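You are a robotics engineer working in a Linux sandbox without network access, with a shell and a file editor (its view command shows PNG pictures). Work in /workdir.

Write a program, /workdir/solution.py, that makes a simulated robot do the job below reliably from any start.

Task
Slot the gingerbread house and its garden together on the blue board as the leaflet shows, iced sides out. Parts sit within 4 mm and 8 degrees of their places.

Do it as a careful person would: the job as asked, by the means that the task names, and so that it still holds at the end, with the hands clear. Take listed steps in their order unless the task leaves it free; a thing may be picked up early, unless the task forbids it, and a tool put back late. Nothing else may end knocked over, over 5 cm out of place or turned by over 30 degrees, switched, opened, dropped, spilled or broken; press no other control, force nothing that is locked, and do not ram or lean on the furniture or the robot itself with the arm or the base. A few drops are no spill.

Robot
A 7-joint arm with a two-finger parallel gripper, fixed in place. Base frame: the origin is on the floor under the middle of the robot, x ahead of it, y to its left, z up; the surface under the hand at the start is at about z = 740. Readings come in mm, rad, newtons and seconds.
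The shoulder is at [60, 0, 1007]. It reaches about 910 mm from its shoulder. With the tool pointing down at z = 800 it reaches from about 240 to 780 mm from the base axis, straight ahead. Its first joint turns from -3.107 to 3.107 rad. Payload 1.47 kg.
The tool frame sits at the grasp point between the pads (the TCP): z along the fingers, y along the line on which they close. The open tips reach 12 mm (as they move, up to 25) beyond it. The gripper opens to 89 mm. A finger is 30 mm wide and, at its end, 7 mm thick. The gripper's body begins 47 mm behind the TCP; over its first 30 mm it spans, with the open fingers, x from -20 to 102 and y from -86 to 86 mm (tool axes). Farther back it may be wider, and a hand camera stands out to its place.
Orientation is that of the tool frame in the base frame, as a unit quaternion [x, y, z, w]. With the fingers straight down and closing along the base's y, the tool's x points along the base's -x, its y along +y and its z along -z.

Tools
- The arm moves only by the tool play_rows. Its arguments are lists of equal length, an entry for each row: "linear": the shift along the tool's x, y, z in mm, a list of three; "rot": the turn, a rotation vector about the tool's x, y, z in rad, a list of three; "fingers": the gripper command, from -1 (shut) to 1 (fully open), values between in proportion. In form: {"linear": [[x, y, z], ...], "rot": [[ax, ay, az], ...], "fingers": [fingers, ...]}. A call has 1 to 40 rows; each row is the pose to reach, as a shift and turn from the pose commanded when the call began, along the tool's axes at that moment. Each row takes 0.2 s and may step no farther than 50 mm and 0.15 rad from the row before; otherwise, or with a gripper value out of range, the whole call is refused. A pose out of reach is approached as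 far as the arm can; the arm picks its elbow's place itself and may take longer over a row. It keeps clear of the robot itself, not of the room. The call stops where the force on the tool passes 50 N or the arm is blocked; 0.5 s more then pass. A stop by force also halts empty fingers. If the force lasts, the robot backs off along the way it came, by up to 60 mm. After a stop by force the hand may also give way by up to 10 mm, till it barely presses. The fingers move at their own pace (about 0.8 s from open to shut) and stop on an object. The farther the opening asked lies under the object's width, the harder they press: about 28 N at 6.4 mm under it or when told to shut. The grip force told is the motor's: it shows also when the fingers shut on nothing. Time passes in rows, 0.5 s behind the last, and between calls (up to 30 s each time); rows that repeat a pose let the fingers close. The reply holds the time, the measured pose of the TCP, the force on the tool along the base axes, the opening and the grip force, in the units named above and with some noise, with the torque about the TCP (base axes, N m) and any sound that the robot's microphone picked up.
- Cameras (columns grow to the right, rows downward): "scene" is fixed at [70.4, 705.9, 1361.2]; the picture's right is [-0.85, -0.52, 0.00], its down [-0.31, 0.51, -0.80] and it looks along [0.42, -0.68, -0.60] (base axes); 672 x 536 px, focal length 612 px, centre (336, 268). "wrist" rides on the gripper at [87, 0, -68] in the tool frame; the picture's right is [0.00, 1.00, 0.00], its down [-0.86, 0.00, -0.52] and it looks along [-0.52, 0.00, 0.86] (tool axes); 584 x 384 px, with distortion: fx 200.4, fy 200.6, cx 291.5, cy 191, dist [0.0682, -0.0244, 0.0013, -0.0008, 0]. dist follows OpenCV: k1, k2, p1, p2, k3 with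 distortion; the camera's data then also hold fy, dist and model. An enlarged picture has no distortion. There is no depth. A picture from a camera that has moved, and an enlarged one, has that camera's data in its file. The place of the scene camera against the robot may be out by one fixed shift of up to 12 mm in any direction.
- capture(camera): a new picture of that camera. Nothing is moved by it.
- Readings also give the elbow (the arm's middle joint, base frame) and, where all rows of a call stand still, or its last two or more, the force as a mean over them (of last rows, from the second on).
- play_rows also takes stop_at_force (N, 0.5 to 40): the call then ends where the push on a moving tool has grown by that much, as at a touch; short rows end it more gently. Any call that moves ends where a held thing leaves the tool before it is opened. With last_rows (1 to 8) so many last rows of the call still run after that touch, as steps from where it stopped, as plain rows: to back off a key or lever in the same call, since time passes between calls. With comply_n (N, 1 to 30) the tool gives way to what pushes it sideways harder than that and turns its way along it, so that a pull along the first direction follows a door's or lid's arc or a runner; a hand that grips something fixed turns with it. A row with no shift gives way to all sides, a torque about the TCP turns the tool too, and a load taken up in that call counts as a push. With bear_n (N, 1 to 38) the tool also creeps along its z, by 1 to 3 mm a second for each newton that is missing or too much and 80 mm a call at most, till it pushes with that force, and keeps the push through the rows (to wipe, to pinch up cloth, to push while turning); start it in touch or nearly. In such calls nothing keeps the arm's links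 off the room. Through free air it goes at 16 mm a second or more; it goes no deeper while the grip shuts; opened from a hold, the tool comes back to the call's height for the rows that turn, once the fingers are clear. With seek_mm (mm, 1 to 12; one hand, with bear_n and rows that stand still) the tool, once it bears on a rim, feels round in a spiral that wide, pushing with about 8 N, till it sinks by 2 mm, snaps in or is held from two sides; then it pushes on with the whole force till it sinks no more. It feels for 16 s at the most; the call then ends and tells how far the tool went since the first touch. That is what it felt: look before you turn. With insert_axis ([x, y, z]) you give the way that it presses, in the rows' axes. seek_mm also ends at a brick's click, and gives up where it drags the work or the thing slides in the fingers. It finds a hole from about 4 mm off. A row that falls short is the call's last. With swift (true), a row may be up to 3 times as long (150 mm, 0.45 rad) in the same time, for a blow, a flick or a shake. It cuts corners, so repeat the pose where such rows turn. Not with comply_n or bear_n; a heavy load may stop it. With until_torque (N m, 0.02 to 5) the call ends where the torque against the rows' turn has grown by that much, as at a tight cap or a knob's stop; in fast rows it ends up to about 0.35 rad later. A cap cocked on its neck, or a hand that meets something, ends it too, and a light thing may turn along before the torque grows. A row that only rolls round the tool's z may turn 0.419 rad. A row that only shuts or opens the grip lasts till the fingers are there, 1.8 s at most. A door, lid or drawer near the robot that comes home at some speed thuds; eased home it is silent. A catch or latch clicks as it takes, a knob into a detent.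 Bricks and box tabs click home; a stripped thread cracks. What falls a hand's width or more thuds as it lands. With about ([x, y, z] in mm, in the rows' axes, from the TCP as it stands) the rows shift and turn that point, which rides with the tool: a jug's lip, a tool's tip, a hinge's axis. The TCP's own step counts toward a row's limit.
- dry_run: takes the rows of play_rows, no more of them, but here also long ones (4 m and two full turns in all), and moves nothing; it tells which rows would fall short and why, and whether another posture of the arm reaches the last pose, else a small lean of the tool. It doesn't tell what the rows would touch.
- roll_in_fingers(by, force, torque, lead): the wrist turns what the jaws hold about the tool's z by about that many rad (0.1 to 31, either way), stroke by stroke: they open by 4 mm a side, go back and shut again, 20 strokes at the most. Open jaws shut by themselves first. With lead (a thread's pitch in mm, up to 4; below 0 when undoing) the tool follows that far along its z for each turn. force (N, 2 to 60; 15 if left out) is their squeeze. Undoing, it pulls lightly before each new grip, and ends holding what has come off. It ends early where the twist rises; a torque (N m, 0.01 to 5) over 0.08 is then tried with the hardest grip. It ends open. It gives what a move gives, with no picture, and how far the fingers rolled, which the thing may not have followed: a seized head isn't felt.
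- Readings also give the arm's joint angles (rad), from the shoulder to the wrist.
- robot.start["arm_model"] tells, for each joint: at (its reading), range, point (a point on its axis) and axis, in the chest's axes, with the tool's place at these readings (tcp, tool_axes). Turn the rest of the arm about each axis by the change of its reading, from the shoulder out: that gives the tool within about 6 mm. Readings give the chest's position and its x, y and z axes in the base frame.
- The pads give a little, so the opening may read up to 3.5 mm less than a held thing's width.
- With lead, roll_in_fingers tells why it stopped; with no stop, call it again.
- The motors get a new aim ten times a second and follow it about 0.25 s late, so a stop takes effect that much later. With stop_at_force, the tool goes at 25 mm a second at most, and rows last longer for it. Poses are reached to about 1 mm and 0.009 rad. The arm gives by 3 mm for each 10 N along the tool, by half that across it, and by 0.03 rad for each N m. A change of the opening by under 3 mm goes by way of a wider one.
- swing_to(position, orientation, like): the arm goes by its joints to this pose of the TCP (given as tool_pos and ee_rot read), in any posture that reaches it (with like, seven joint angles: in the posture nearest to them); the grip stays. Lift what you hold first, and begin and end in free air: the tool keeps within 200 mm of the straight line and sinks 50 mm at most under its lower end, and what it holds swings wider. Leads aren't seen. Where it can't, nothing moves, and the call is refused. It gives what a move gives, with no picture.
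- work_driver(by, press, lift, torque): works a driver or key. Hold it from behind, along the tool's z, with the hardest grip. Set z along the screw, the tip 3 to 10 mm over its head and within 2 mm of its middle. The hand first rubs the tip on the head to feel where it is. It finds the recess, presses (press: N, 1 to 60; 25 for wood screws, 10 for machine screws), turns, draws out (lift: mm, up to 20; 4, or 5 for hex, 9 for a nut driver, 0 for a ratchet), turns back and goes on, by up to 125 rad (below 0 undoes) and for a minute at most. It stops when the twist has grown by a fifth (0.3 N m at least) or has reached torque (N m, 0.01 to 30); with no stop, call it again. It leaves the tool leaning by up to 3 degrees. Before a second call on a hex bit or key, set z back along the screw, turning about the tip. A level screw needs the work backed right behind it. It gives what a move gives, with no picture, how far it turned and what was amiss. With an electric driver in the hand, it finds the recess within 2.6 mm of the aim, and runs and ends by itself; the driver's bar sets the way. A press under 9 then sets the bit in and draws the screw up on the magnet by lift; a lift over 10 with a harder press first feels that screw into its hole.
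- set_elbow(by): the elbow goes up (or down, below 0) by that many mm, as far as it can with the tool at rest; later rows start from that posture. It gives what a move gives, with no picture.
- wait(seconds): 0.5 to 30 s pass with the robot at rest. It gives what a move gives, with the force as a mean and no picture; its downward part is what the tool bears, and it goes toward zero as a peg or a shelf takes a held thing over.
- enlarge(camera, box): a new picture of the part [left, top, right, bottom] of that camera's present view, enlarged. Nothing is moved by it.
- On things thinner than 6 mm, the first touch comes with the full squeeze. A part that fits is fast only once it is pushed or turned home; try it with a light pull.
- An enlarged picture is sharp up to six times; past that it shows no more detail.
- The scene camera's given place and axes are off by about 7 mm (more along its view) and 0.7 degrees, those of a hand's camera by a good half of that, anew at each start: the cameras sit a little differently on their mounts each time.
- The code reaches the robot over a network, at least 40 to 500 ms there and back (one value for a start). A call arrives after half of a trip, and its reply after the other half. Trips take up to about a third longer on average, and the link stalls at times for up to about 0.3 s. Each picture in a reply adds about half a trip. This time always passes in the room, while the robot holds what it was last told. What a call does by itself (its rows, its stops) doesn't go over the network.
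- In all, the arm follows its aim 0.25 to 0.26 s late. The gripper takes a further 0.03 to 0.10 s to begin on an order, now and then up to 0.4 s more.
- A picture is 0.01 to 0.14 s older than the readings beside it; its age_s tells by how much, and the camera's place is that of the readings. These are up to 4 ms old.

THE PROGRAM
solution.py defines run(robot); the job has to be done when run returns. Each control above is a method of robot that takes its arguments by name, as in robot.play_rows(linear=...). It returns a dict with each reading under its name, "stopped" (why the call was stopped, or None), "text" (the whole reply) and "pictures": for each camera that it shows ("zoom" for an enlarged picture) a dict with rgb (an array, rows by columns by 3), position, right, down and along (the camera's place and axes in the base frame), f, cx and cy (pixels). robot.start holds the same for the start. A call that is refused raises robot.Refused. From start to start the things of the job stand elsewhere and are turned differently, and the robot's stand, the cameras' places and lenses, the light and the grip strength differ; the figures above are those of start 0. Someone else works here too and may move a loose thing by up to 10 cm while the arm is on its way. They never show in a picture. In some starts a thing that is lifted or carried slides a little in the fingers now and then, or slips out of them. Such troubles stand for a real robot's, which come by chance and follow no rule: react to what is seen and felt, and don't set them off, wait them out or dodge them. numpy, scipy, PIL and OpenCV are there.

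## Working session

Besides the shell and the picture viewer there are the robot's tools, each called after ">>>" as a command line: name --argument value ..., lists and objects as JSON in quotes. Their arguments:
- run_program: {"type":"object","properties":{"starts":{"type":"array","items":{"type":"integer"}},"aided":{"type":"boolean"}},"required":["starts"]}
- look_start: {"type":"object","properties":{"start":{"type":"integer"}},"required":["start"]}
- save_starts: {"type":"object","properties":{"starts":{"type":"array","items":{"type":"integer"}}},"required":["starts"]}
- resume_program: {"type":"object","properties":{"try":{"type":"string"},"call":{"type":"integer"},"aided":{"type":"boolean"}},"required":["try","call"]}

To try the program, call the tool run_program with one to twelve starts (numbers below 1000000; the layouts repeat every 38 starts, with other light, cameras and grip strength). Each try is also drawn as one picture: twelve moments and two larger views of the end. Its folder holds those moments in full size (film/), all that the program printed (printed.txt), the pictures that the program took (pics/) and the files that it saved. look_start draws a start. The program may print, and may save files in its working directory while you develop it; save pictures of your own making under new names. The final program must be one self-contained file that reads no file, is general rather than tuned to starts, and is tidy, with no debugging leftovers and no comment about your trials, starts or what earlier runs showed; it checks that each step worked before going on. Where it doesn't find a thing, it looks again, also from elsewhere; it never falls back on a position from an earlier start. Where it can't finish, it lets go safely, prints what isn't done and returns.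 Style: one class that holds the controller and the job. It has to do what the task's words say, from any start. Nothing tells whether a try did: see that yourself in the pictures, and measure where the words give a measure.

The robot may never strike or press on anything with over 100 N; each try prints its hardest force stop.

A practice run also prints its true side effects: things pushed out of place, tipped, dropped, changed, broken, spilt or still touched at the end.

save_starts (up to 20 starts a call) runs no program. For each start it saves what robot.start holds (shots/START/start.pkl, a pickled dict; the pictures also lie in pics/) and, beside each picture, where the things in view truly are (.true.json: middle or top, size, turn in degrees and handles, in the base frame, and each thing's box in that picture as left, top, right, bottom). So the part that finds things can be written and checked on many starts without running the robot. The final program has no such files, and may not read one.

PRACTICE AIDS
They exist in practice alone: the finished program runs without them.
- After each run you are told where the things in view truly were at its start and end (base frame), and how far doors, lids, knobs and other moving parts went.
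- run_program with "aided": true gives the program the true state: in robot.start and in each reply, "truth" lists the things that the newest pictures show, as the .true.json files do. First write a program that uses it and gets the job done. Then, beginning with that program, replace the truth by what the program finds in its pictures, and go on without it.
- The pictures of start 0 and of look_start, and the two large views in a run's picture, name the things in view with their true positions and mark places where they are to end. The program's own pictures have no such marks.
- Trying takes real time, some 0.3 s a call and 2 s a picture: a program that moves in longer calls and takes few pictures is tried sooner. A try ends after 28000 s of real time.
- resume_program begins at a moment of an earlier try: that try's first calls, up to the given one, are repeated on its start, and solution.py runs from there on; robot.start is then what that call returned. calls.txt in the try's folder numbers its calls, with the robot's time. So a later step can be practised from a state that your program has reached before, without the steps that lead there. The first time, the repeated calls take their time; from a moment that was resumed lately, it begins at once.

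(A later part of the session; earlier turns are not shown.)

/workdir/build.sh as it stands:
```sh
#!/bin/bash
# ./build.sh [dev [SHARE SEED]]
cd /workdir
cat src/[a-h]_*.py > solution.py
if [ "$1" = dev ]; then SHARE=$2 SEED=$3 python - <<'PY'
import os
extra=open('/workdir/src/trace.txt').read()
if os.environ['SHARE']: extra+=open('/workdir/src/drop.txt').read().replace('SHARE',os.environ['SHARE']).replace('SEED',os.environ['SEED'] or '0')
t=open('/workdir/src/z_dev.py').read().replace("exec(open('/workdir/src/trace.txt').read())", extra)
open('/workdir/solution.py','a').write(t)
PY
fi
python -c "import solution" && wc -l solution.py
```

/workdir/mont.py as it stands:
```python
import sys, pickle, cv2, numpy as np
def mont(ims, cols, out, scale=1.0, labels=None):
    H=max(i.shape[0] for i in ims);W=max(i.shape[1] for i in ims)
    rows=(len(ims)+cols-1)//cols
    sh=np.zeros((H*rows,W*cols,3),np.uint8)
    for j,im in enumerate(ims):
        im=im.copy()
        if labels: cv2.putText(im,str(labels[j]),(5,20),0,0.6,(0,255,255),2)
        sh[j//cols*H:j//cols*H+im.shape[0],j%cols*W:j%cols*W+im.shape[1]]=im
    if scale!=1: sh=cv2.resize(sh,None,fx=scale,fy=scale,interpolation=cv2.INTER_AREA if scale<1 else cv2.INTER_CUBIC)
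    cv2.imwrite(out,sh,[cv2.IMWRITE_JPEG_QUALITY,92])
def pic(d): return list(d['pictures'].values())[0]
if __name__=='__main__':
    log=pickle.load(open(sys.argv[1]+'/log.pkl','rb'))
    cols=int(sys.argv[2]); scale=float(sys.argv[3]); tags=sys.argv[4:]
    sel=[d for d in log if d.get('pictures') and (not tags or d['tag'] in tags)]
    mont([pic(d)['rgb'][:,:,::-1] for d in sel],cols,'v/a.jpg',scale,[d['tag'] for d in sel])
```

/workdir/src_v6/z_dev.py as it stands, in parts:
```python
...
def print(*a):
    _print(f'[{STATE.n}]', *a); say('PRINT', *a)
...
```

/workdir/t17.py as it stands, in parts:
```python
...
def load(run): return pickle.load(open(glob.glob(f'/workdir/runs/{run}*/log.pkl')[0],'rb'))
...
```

```bash
cd /workdir && ./build.sh dev && python - <<'E'
import cv2,glob
from mont import mont
F=sorted(glob.glob('runs/040_start99/pics/*_zoom.png'),key=lambda f:int(f.split('/')[-1].split('_')[0]))
print([int(f.split('/')[-1].split('_')[0]) for f in F][-130:])
E
awk '$1>=640 && $1<=800' runs/040_start99/calls.txt | awk '{printf "%s:%s:%s ", $1,$2,substr($4,1,2)}'
```

```text
2103 solution.py
[618, 621, 624, 630, 636, 637, 640, 641, 649, 650, 653, 658, 666, 669, 672, 675, 678, 681, 684, 688, 691, 694, 697, 707, 710, 713, 716, 719, 722, 725, 728, 731, 734, 737, 747, 750, 753, 756, 759, 762, 765, 768, 771, 774, 777, 787, 790, 793, 796, 799, 802, 805, 808, 811, 814, 817, 827, 830, 833, 836, 839, 842, 845, 848, 851, 854, 857, 867, 870, 873, 876, 879, 882, 885, 888, 891, 894, 897, 907, 910, 913, 916, 919, 922, 925, 928, 931, 934, 937, 947, 950, 953, 956, 959, 962, 965, 968, 971, 974, 977, 987, 990, 993, 996, 999, 1002, 1005, 1008, 1011, 1014, 1017, 1027, 1030, 1033, 1036, 1039, 1042, 1045, 1048, 1051, 1054, 1057, 1060, 1063, 1067, 1070, 1073, 1076, 1079, 1082]
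640:1163.8:en 641:1197.6:sw 642:1199.8:pl 643:1201.7:pl 644:1207.2:pl 645:1209.6:pl 646:1211.5:pl 647:1213.0:sw 648:1214.2:wa 649:1214.3:en 650:1218.8:sw 651:1219.9:wa 652:1220.1:en 653:1222.8:sw 654:1223.9:wa 655:1224.0:en 656:1225.6:sw 657:1226.8:wa 658:1226.9:en 659:1228.7:sw 660:1229.8:wa 661:1229.9:en 662:1234.2:sw 663:1235.3:wa 664:1235.4:en 665:1238.2:sw 666:1239.3:wa 667:1239.4:en 668:1241.8:sw 669:1242.9:wa 670:1243.0:en 671:1245.6:sw 672:1246.7:wa 673:1246.9:en 674:1251.9:sw 675:1253.0:wa 676:1253.1:en 677:1257.7:sw 678:1258.8:wa 679:1258.9:en 680:1293.5:sw 681:1295.4:pl 682:1297.2:pl 683:1302.0:pl 684:1304.2:pl 685:1306.1:pl 686:1307.2:sw 687:1308.3:wa 688:1308.4:en 689:1312.9:sw 690:1314.1:wa 691:1314.2:en 692:1316.9:sw 693:1318.0:wa 694:1318.2:en 695:1319.8:sw 696:1321.0:wa 697:1321.1:en 698:1322.7:sw 699:1323.8:wa 700:1323.9:en 701:1328.3:sw 702:1329.5:wa 703:1329.6:en 704:1332.3:sw 705:1333.4:wa 706:1333.5:en 707:1335.9:sw 708:1337.0:wa 709:1337.2:en 710:1339.8:sw 711:1341.2:wa 712:1341.3:en 713:1346.9:sw 714:1348.0:wa 715:1348.1:en 716:1352.6:sw 717:1353.8:wa 718:1353.9:en 719:1388.5:sw 720:1390.4:pl 721:1392.2:pl 722:1396.9:pl 723:1399.1:pl 724:1401.0:pl 725:1402.0:sw 726:1403.2:wa 727:1403.3:en 728:1407.8:sw 729:1408.9:wa 730:1409.1:en 731:1411.8:sw 732:1412.9:wa 733:1413.0:en 734:1414.6:sw 735:1415.8:wa 736:1415.9:en 737:1417.5:sw 738:1418.6:wa 739:1418.7:en 740:1422.9:sw 741:1424.0:wa 742:1424.1:en 743:1426.8:sw 744:1427.9:wa 745:1428.0:en 746:1430.4:sw 747:1431.5:wa 748:1431.6:en 749:1434.3:sw 750:1435.4:wa 751:1435.5:en 752:1440.2:sw 753:1441.4:wa 754:1441.5:en 755:1446.0:sw 756:1447.1:wa 757:1447.2:en 758:1481.9:sw 759:1483.7:pl 760:1485.6:pl 761:1490.2:pl 762:1492.4:pl 763:1494.3:pl 764:1495.3:sw 765:1496.4:wa 766:1496.5:en 767:1501.1:sw 768:1502.2:wa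 769:1502.3:en 770:1505.0:sw 771:1506.2:wa 772:1506.3:en 773:1508.1:sw 774:1509.2:wa 775:1509.3:en 776:1511.1:sw 777:1512.2:wa 778:1512.3:en 779:1516.7:sw 780:1517.8:wa 781:1517.9:en 782:1520.6:sw 783:1521.8:wa 784:1521.9:en 785:1524.2:sw 786:1525.4:wa 787:1525.5:en 788:1528.1:sw 789:1529.3:wa 790:1529.4:en 791:1535.2:sw 792:1536.3:wa 793:1536.4:en 794:1540.9:sw 795:1542.1:wa 796:1542.2:en 797:1576.8:sw 798:1578.7:pl 799:1580.5:pl 800:1585.1:pl 
```

>>> run_program --starts '[99,105,100]' --aided true

```text
start 99: the program ran to its end; ended at 889 s after 509 calls; force stops 0; side effects: none; picture: runs/041_start99/film.png
truly, at the start (base frame, mm): house board middle [491.0, 8.0, 754.0], turned -83.0 degrees; gingerbread side wall middle [471.0, 248.0, 784.0], turned -91.0 degrees; gingerbread gable middle [588.0, 247.0, 800.0], turned -91.0 degrees; gingerbread roof panel middle [506.0, 414.0, 753.0], turned -14.0 degrees; striped lollipop middle [722.0, -303.0, 748.0], turned 23.0 degrees; gingerbread side wall middle [528.0, 248.0, 784.0], turned -91.0 degrees; gingerbread gable middle [649.0, 246.0, 800.0], turned -91.0 degrees; gingerbread roof panel middle [528.0, -442.0, 753.0], turned -176.0 degrees; striped lollipop middle [681.0, -157.0, 754.0], turned -34.0 degrees; chimney ridge middle [534.0, -234.0, 784.0], turned -95.0 degrees; biscuit door middle [481.0, -176.0, 775.0], turned -95.0 degrees; gingerbread fence middle [475.0, -259.0, 770.0], turned -95.0 degrees; short tree half middle [597.0, -198.0, 780.0], turned -95.0 degrees; tall tree half middle [591.0, -278.0, 792.0], turned -95.0 degrees; biscuit rack middle [561.0, 247.0, 751.0], turned -91.0 degrees
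truly, at the end (base frame, mm): house board middle [491.0, 8.0, 754.0], turned -83.0 degrees; gingerbread side wall middle [504.0, 81.0, 786.0], turned -174.0 degrees; gingerbread gable middle [468.0, 37.0, 802.0], turned -84.0 degrees; gingerbread roof panel middle [503.0, 87.0, 840.0], turned -84.0 degrees; striped lollipop middle [424.0, -6.0, 786.0], turned 114.0 degrees; gingerbread side wall middle [513.0, 1.0, 786.0], turned 6.0 degrees; gingerbread gable middle [548.0, 45.0, 802.0], turned 97.0 degrees; gingerbread roof panel middle [515.0, -4.0, 840.0], turned 96.0 degrees; striped lollipop middle [414.0, 68.0, 786.0], turned 53.0 degrees; chimney ridge middle [509.0, 42.0, 866.0], turned -174.0 degrees; biscuit door middle [461.0, 36.0, 777.0], turned -84.0 degrees; gingerbread fence middle [434.0, -75.0, 772.0], turned -84.0 degrees; short tree half middle [536.0, -72.0, 782.0], turned 96.0 degrees; tall tree half middle [536.0, -73.0, 794.0], turned 6.0 degrees; biscuit rack middle [561.0, 247.0, 751.0], turned -91.0 degrees; biscuit rack middle [568.0, -236.0, 753.0], turned -95.0 degrees
[364] Part 12: the lollipop slipped out of the fingers
[507] The house and its garden stand.

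start 105: the program ran to its end; ended at 911 s after 536 calls; force stops 0; side effects: none; picture: runs/041_start105/film.png
truly, at the start (base frame, mm): house board middle [734.0, -5.0, 754.0], turned -92.0 degrees; gingerbread side wall middle [550.0, 229.0, 784.0], turned -74.0 degrees; gingerbread gable middle [662.0, 262.0, 800.0], turned -74.0 degrees; gingerbread roof panel middle [643.0, 464.0, 753.0], turned -71.0 degrees; striped lollipop middle [517.0, -78.0, 748.0], turned 105.0 degrees; gingerbread side wall middle [604.0, 245.0, 784.0], turned -74.0 degrees; gingerbread gable middle [720.0, 280.0, 800.0], turned -74.0 degrees; gingerbread roof panel middle [648.0, -418.0, 753.0], turned 105.0 degrees; striped lollipop middle [809.0, -362.0, 748.0], turned 97.0 degrees; chimney ridge middle [559.0, -236.0, 784.0], turned -89.0 degrees; biscuit door middle [501.0, -184.0, 775.0], turned -89.0 degrees; gingerbread fence middle [502.0, -267.0, 770.0], turned -89.0 degrees; short tree half middle [618.0, -195.0, 780.0], turned -89.0 degrees; tall tree half middle [619.0, -275.0, 792.0], turned -89.0 degrees
truly, at the end (base frame, mm): house board middle [734.0, -5.0, 754.0], turned -92.0 degrees; gingerbread side wall middle [759.0, 65.0, 786.0], turned 178.0 degrees; gingerbread gable middle [718.0, 27.0, 802.0], turned -92.0 degrees; gingerbread roof panel middle [755.0, -21.0, 840.0], turned -93.0 degrees; striped lollipop middle [667.0, 63.0, 786.0], turned -59.0 degrees; gingerbread side wall middle [756.0, -15.0, 786.0], turned -3.0 degrees; gingerbread gable middle [798.0, 24.0, 802.0], turned 88.0 degrees; gingerbread roof panel middle [759.0, 72.0, 840.0], turned 87.0 degrees; striped lollipop middle [666.0, -8.0, 786.0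], turned 150.0 degrees; chimney ridge middle [757.0, 26.0, 866.0], turned 178.0 degrees; biscuit door middle [709.0, 26.0, 777.0], turned -93.0 degrees; gingerbread fence middle [666.0, -78.0, 772.0], turned -93.0 degrees; short tree half middle [766.0, -91.0, 782.0], turned 87.0 degrees; tall tree half middle [766.0, -92.0, 794.0], turned 178.0 degrees; biscuit rack middle [591.0, -236.0, 753.0], turned -89.0 degrees; biscuit rack middle [636.0, 255.0, 751.0], turned -74.0 degrees
[205] Part 7: the roof slipped out of the fingers
[373] Part 11: the lollipop slipped out of the fingers
[532] The house and its garden stand.

start 100: the program ran to its end; ended at 861 s after 472 calls; force stops 0; side effects: none; picture: runs/041_start100/film.png
truly, at the start (base frame, mm): house board middle [468.0, -43.0, 754.0], turned 174.0 degrees; gingerbread side wall middle [497.0, 206.0, 784.0], turned -100.0 degrees; gingerbread gable middle [613.0, 185.0, 800.0], turned -100.0 degrees; gingerbread roof panel middle [440.0, 381.0, 753.0], turned -137.0 degrees; striped lollipop middle [607.0, -365.0, 748.0], turned 90.0 degrees; gingerbread side wall middle [554.0, 196.0, 784.0], turned -100.0 degrees; gingerbread gable middle [673.0, 175.0, 800.0], turned -100.0 degrees; gingerbread roof panel middle [555.0, -540.0, 753.0], turned -120.0 degrees; striped lollipop middle [504.0, -395.0, 754.0], turned 179.0 degrees; chimney ridge middle [454.0, -280.0, 784.0], turned -115.0 degrees; biscuit door middle [424.0, -208.0, 775.0], turned -115.0 degrees; gingerbread fence middle [389.0, -283.0, 770.0], turned -115.0 degrees; short tree half middle [525.0, -268.0, 780.0], turned -115.0 degrees; tall tree half middle [492.0, -341.0, 792.0], turned -115.0 degrees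; biscuit rack middle [484.0, -294.0, 753.0], turned -115.0 degrees
truly, at the end (base frame, mm): house board middle [468.0, -43.0, 754.0], turned 174.0 degrees; gingerbread side wall middle [535.0, -73.0, 786.0], turned 84.0 degrees; gingerbread gable middle [501.0, -29.0, 802.0], turned 174.0 degrees; gingerbread roof panel middle [451.0, -63.0, 840.0], turned -6.0 degrees; striped lollipop middle [470.0, 25.0, 786.0], turned 68.0 degrees; gingerbread side wall middle [456.0, -64.0, 786.0], turned -96.0 degrees; gingerbread gable middle [492.0, -108.0, 802.0], turned -6.0 degrees; gingerbread roof panel middle [542.0, -74.0, 840.0], turned -6.0 degrees; striped lollipop middle [543.0, 17.0, 786.0], turned 24.0 degrees; chimney ridge middle [497.0, -67.0, 866.0], turned -96.0 degrees; biscuit door middle [500.0, -21.0, 777.0], turned 174.0 degrees; gingerbread fence middle [401.0, 31.0, 772.0], turned 174.0 degrees; short tree half middle [378.0, -68.0, 782.0], turned -6.0 degrees; tall tree half middle [379.0, -68.0, 794.0], turned -96.0 degrees; biscuit rack middle [586.0, 190.0, 751.0], turned -100.0 degrees; leaflet middle [782.0, -140.0, 873.0], turned -86.0 degrees
[116] Part 4: the gable slipped out of the fingers
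[164] Part 5: a move fell short: out of reach
[471] The house and its garden stand.
```

```bash
cd /workdir && cat > pv.py <<'E'
# pv.py RUN scale cols N... : montage of a run's own pictures
import sys,cv2
from mont import mont
run,s,cols=sys.argv[1],float(sys.argv[2]),int(sys.argv[3])
ims=[cv2.resize(cv2.imread(f'runs/{run}/pics/{int(n):03d}_zoom.png'),None,fx=s,fy=s,interpolation=cv2.INTER_CUBIC) for n in sys.argv[4:]]
mont(ims,cols,'v/a.jpg',1,sys.argv[4:])
E
python pv.py 040_start99 1 3 653 658 688 691 694 697 707 710 734 737 747 750
```

```text
(no output)
```

View /workdir/v/a.jpg

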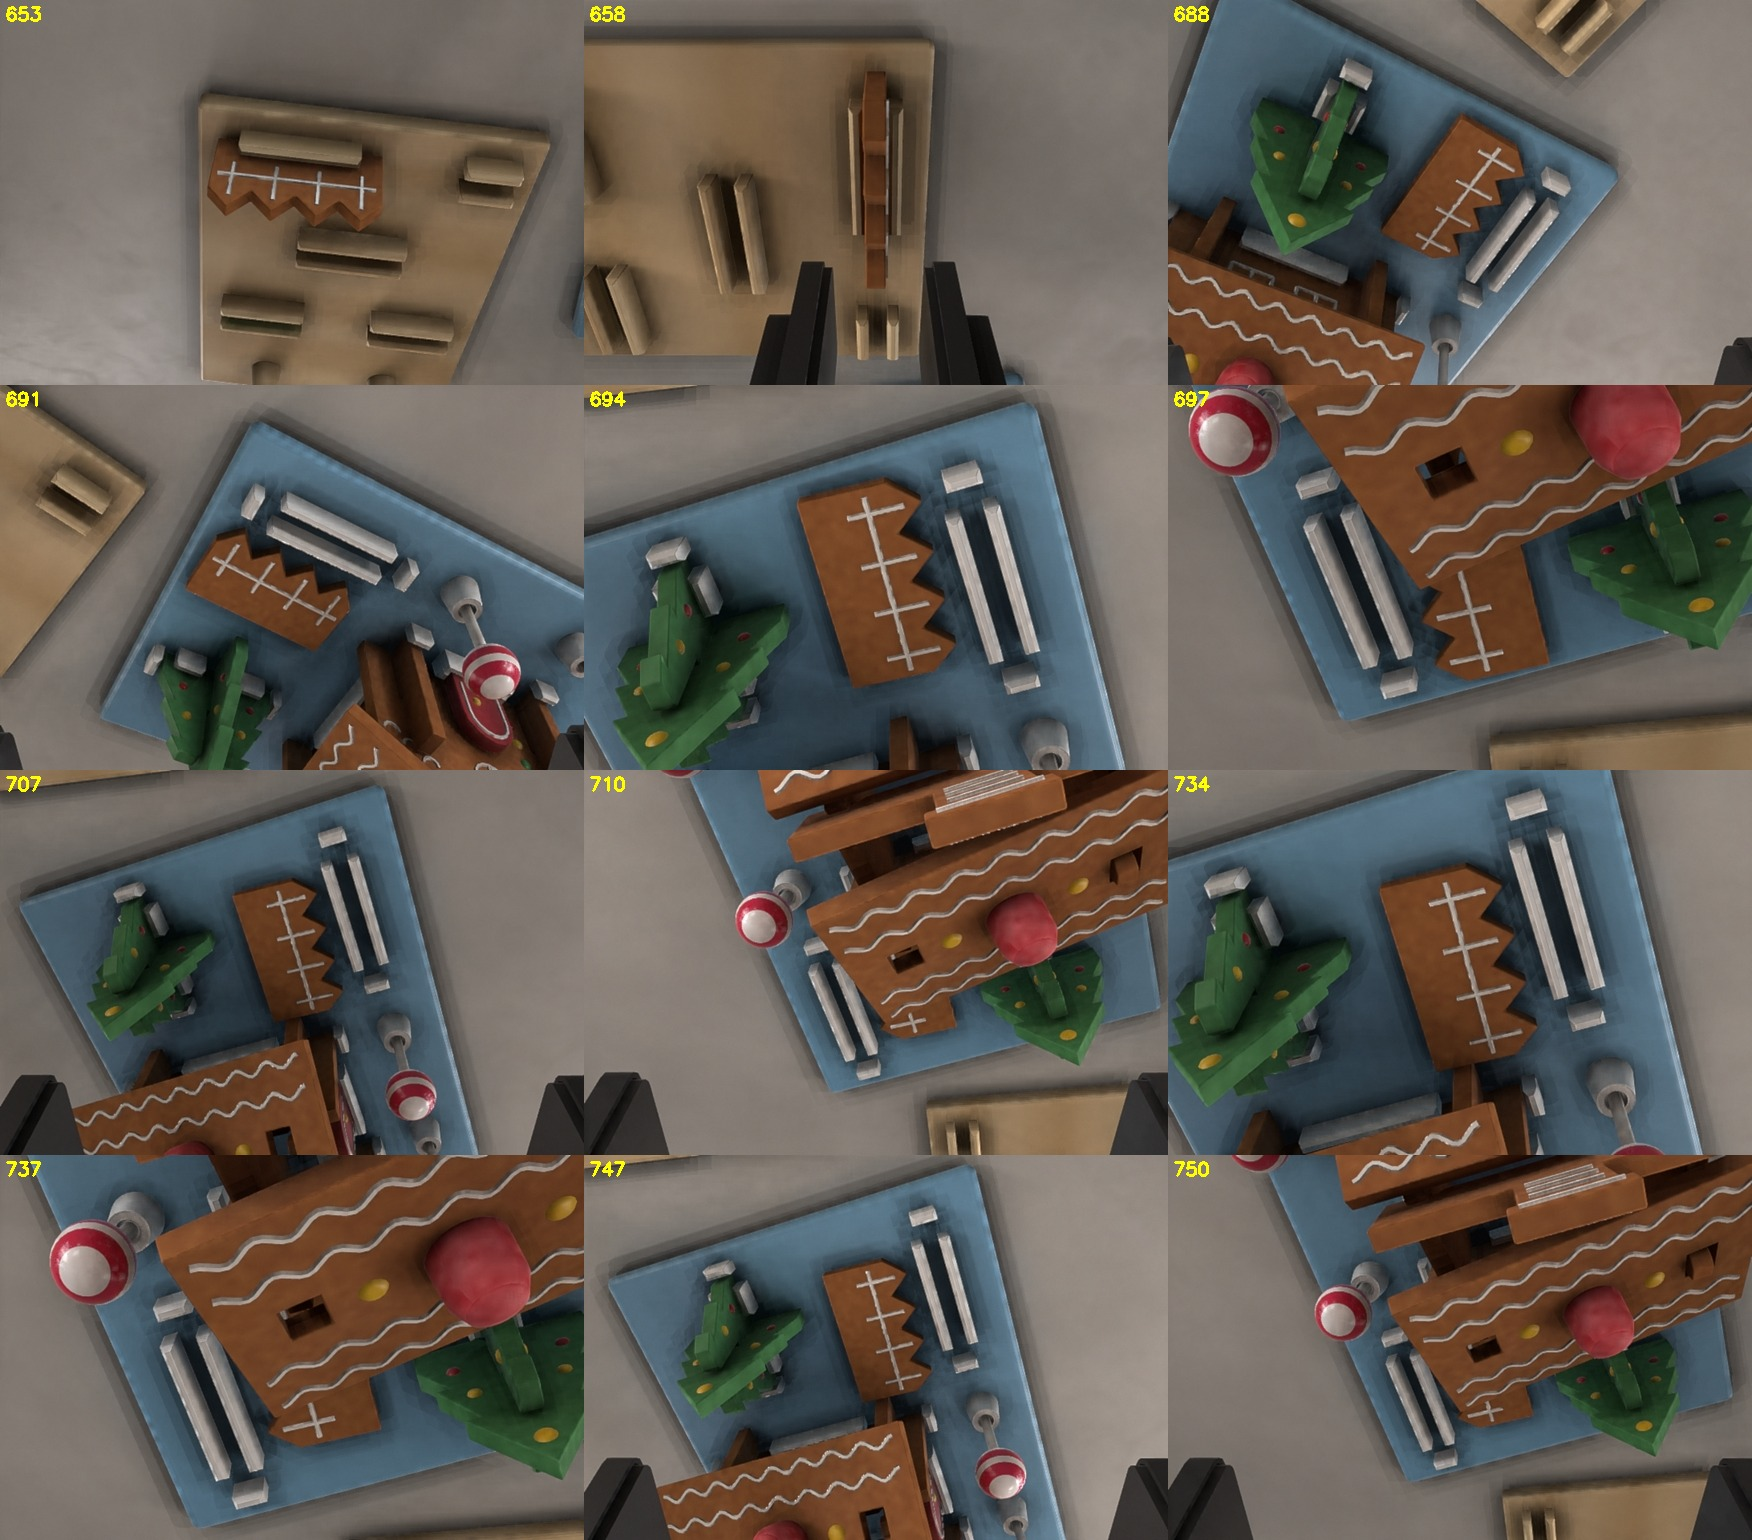

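```bash
cd /workdir && python pv.py 040_start99 1 3 649 697 737 777 817 857 897 937 977 1017 1057 1082; cp v/a.jpg v/b.jpg; ls runs/040_start105/pics | grep png | sed 's/_zoom.png//' | sort -n | tail -75 | tr '\n' ' '; tail -190 runs/040_start105/calls.txt | awk '{printf "%s:%d:%s ", $1,$2,substr($4,1,2)}' | cut -c1-1500
```

```text
506 510 513 516 521 528 529 532 533 541 542 545 550 556 557 561 562 569 570 573 576 579 580 583 584 587 588 591 592 596 597 600 603 606 607 611 612 615 618 621 622 626 629 632 633 636 637 640 641 644 645 648 649 652 655 659 660 663 664 667 670 673 674 677 678 682 685 688 689 692 695 698 699 702 703 456:757:en 457:761:sw 458:762:wa 459:762:en 460:767:sw 461:768:wa 462:769:en 463:773:sw 464:774:wa 465:774:en 466:778:sw 467:779:pl 468:781:pl 469:782:wa 470:783:en 471:786:pl 472:788:pl 473:791:pl 474:793:sw 475:795:sw 476:796:wa 477:796:en 478:796:en 479:800:pl 480:801:wa 481:801:en 482:801:en 483:806:pl 484:807:pl 485:810:pl 486:811:pl 487:817:sw 488:818:wa 489:818:en 490:818:en 491:826:sw 492:827:wa 493:827:en 494:830:sw 495:831:pl 496:833:pl 497:834:wa 498:834:en 499:838:pl 500:840:pl 501:842:pl 502:844:sw 503:845:wa 504:845:en 505:845:en 506:848:pl 507:849:wa 508:849:en 509:849:en 510:854:pl 511:855:pl 512:857:pl 513:859:pl 514:862:sw 515:863:wa 516:863:en 517:863:en 518:867:sw 519:868:wa 520:868:en 521:872:sw 522:873:wa 523:873:en 524:876:sw 525:877:wa 526:877:en 527:877:en 528:879:sw 529:880:wa 530:880:en 531:881:en 532:885:sw 533:886:wa 534:886:en 535:887:en 536:892:sw 537:893:wa 538:893:en 539:893:en 540:895:sw 541:896:wa 542:897:en 543:897:en 544:901:sw 545:902:wa 546:903:en 547:905:sw 548:906:wa 549:906:en 550:940:sw 551:941:wa 552:941:en 553:942:en 554:944:sw 555:945:wa 556:945:en 557:945:en 558:949:sw 559:951:wa 560:951:en 561:953:sw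 562:954:wa 563:954:en 564:988:sw 565:989:wa 566:990:en 567:990:en 568:993:sw 569:994:wa 570:995:en 571:998:sw 572:999:wa 573:999:en 574:1002:sw 575:1003:wa 576:1003:en 577:1004:en 578:1009:sw 579:1011:wa 580:1011:en 581:1011:en 582:1013:sw 583:1014:wa 584:1014:en 585:1014:en 586:1017:sw 587:1019:wa 588:1019:en 589:1019:en 590:1021:s
```

View /workdir/v/b.jpg

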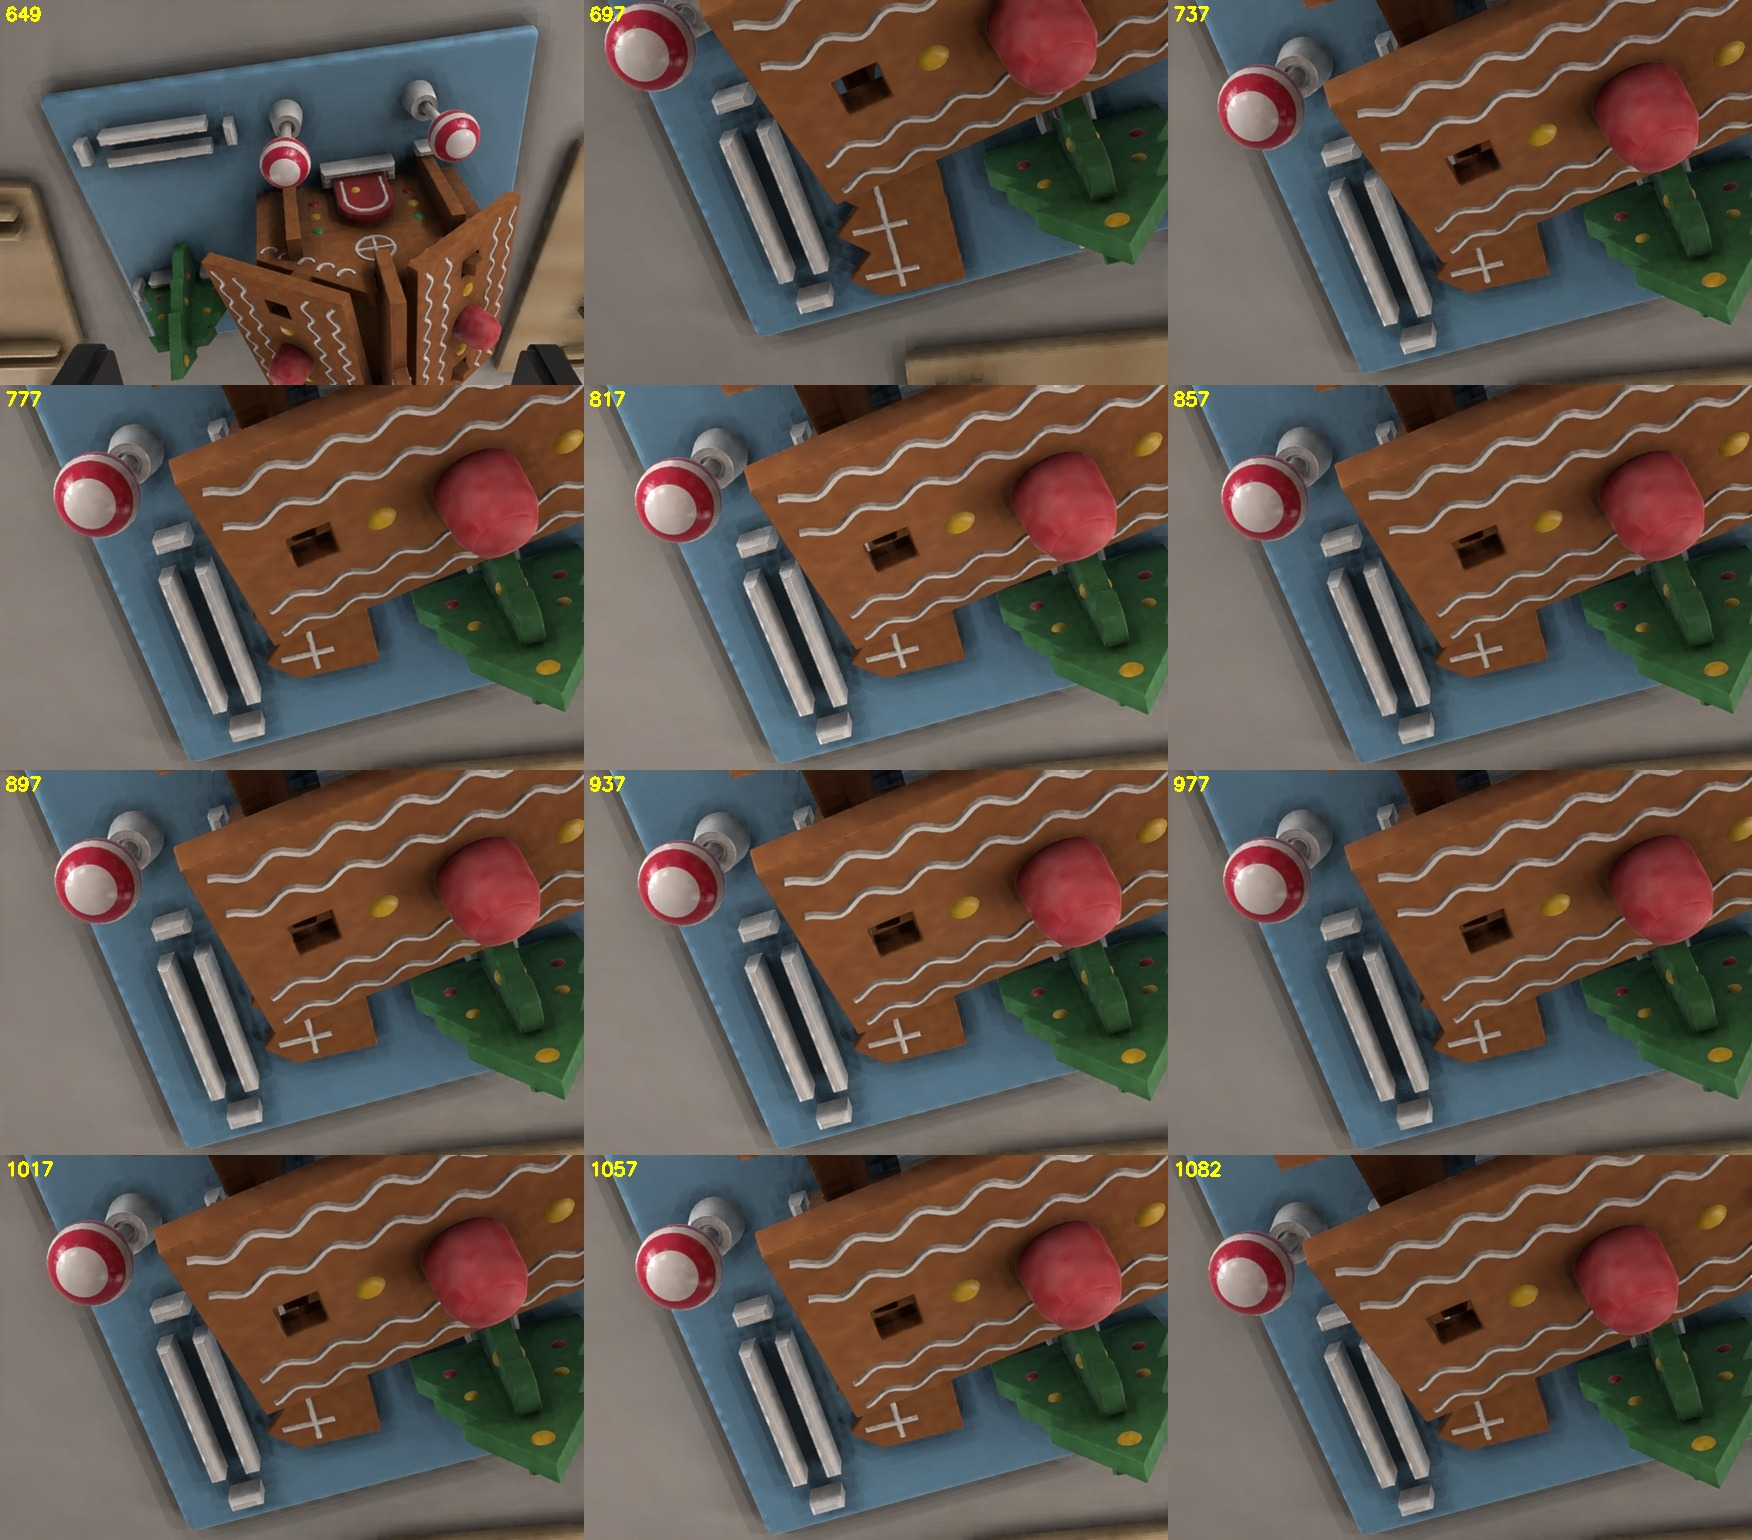

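```bash
cd /workdir && ls runs/040_start99/pics | grep png | sed 's/_zoom.png//' | sort -n | awk '$1>300 && $1<650' | tr '\n' ' '; echo; python - <<'E'
import json,glob
for f in sorted(glob.glob('/workdir/runs/040_start99/pics/*_zoom.json'),key=lambda f:int(f.split('/')[-1].split('_')[0])):
    n=int(f.split('/')[-1].split('_')[0])
    if 290<n<560:
        d=json.load(open(f))
        if n<300: print(d)
        print(n,[round(x) for x in d['position']],end='; ')
E
```

```text
302 310 311 314 315 323 324 327 332 341 344 347 350 353 357 360 363 366 369 372 379 393 396 399 402 405 408 411 414 418 421 427 432 445 448 451 455 460 467 468 471 472 481 484 489 495 496 499 500 508 509 512 517 523 524 528 529 536 537 540 543 548 555 556 559 560 567 568 571 574 580 593 596 599 602 605 608 611 615 618 621 624 630 636 637 640 641 649 
{'position': [398.0, -467.5, 1030.7], 'right': [-0.5826, 0.7879, -0.1996], 'down': [0.6963, 0.6104, 0.3776], 'along': [0.4193, 0.081, -0.9043], 'f': 589.2, 'cx': 293.0, 'cy': 192.7, 'age_s': 0.068}
292 [398, -468, 1031]; {'position': [608.5, -351.3, 1027.9], 'right': [0.8326, -0.5497, -0.0677], 'down': [-0.4807, -0.7781, 0.4044], 'along': [-0.275, -0.3041, -0.9121], 'f': 560.1, 'cx': 300.8, 'cy': 199.6, 'age_s': 0.096}
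297 [608, -351, 1028]; 302 [601, -394, 904]; 310 [471, -16, 1070]; 311 [96, -458, 1665]; 314 [470, -14, 978]; 315 [96, -458, 1665]; 323 [494, -25, 1094]; 324 [96, -458, 1665]; 327 [382, -182, 996]; 332 [605, -110, 927]; 341 [342, -228, 989]; 344 [319, 33, 989]; 347 [408, -253, 1181]; 350 [490, 0, 1181]; 353 [408, 253, 1181]; 357 [379, 78, 1010]; 360 [622, 48, 1010]; 363 [593, -193, 1010]; 366 [350, -165, 1010]; 369 [482, -167, 1026]; 372 [508, 75, 1027]; 379 [459, -92, 956]; 393 [244, -358, 1006]; 396 [452, -233, 1005]; 399 [409, -253, 1181]; 402 [490, 0, 1181]; 405 [408, 252, 1181]; 408 [397, -222, 1011]; 411 [572, -401, 1010]; 414 [340, -498, 1032]; 418 [219, -399, 1009]; 421 [298, -489, 1026]; 427 [501, -336, 1026]; 432 [343, -463, 906]; 445 [302, -498, 1035]; 448 [500, -333, 1026]; 451 [300, -503, 1041]; 455 [497, -333, 1026]; 460 [399, -416, 948]; 467 [337, -167, 941]; 468 [96, -458, 1665]; 471 [350, -167, 798]; 472 [96, -458, 1665]; 481 [264, -290, 986]; 484 [288, -28, 991]; 489 [489, -89, 929]; 495 [544, -160, 1040]; 496 [96, -458, 1665]; 499 [546, -160, 895]; 500 [96, -458, 1665]; 508 [312, -12, 1008]; 509 [96, -458, 1665]; 512 [389, -261, 997]; 517 [596, -190, 970]; 523 [449, -83, 1078]; 524 [96, -458, 1665]; 528 [447, -83, 989]; 529 [96, -458, 1665]; 536 [509, -166, 1013]; 537 [96, -458, 1665]; 540 [774, -237, 1026]; 543 [588, -78, 1027]; 548 [689, -148, 947]; 555 [314, 146, 988]; 556 [96, -458, 1665]; 559 [312, 147, 847]; 
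```

```bash
cd /workdir && python pv.py 040_start99 0.9 3 323 324 344 369 372 379 402 484 509 
```

```text
(no output)
```

View /workdir/v/a.jpg

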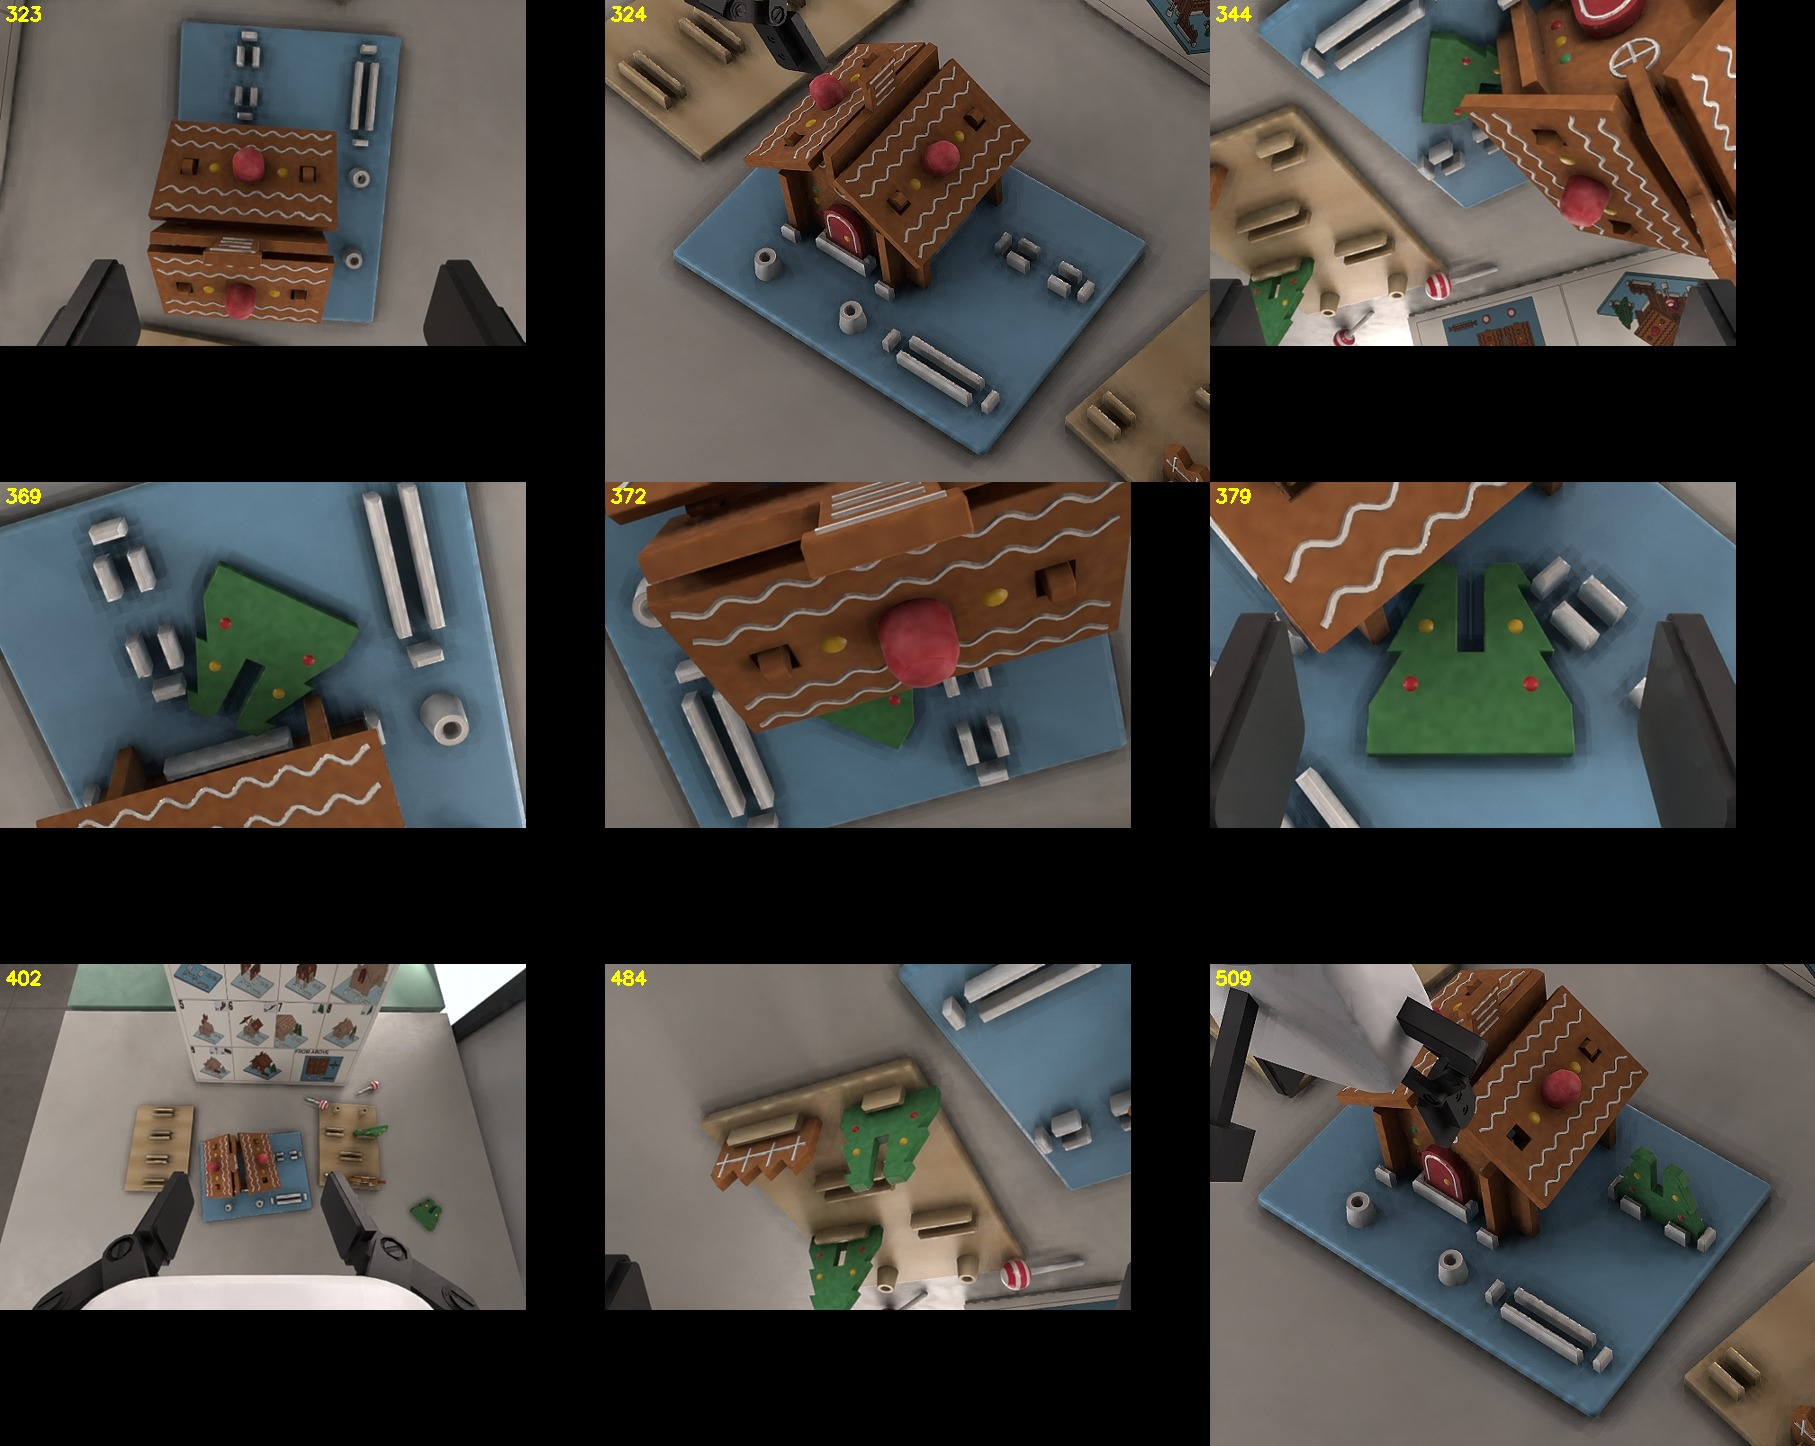

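```bash
cd /workdir && python pv.py 040_start105 0.9 3 573 576 579 580 583 584 587 588 591
```

```text
(no output)
```

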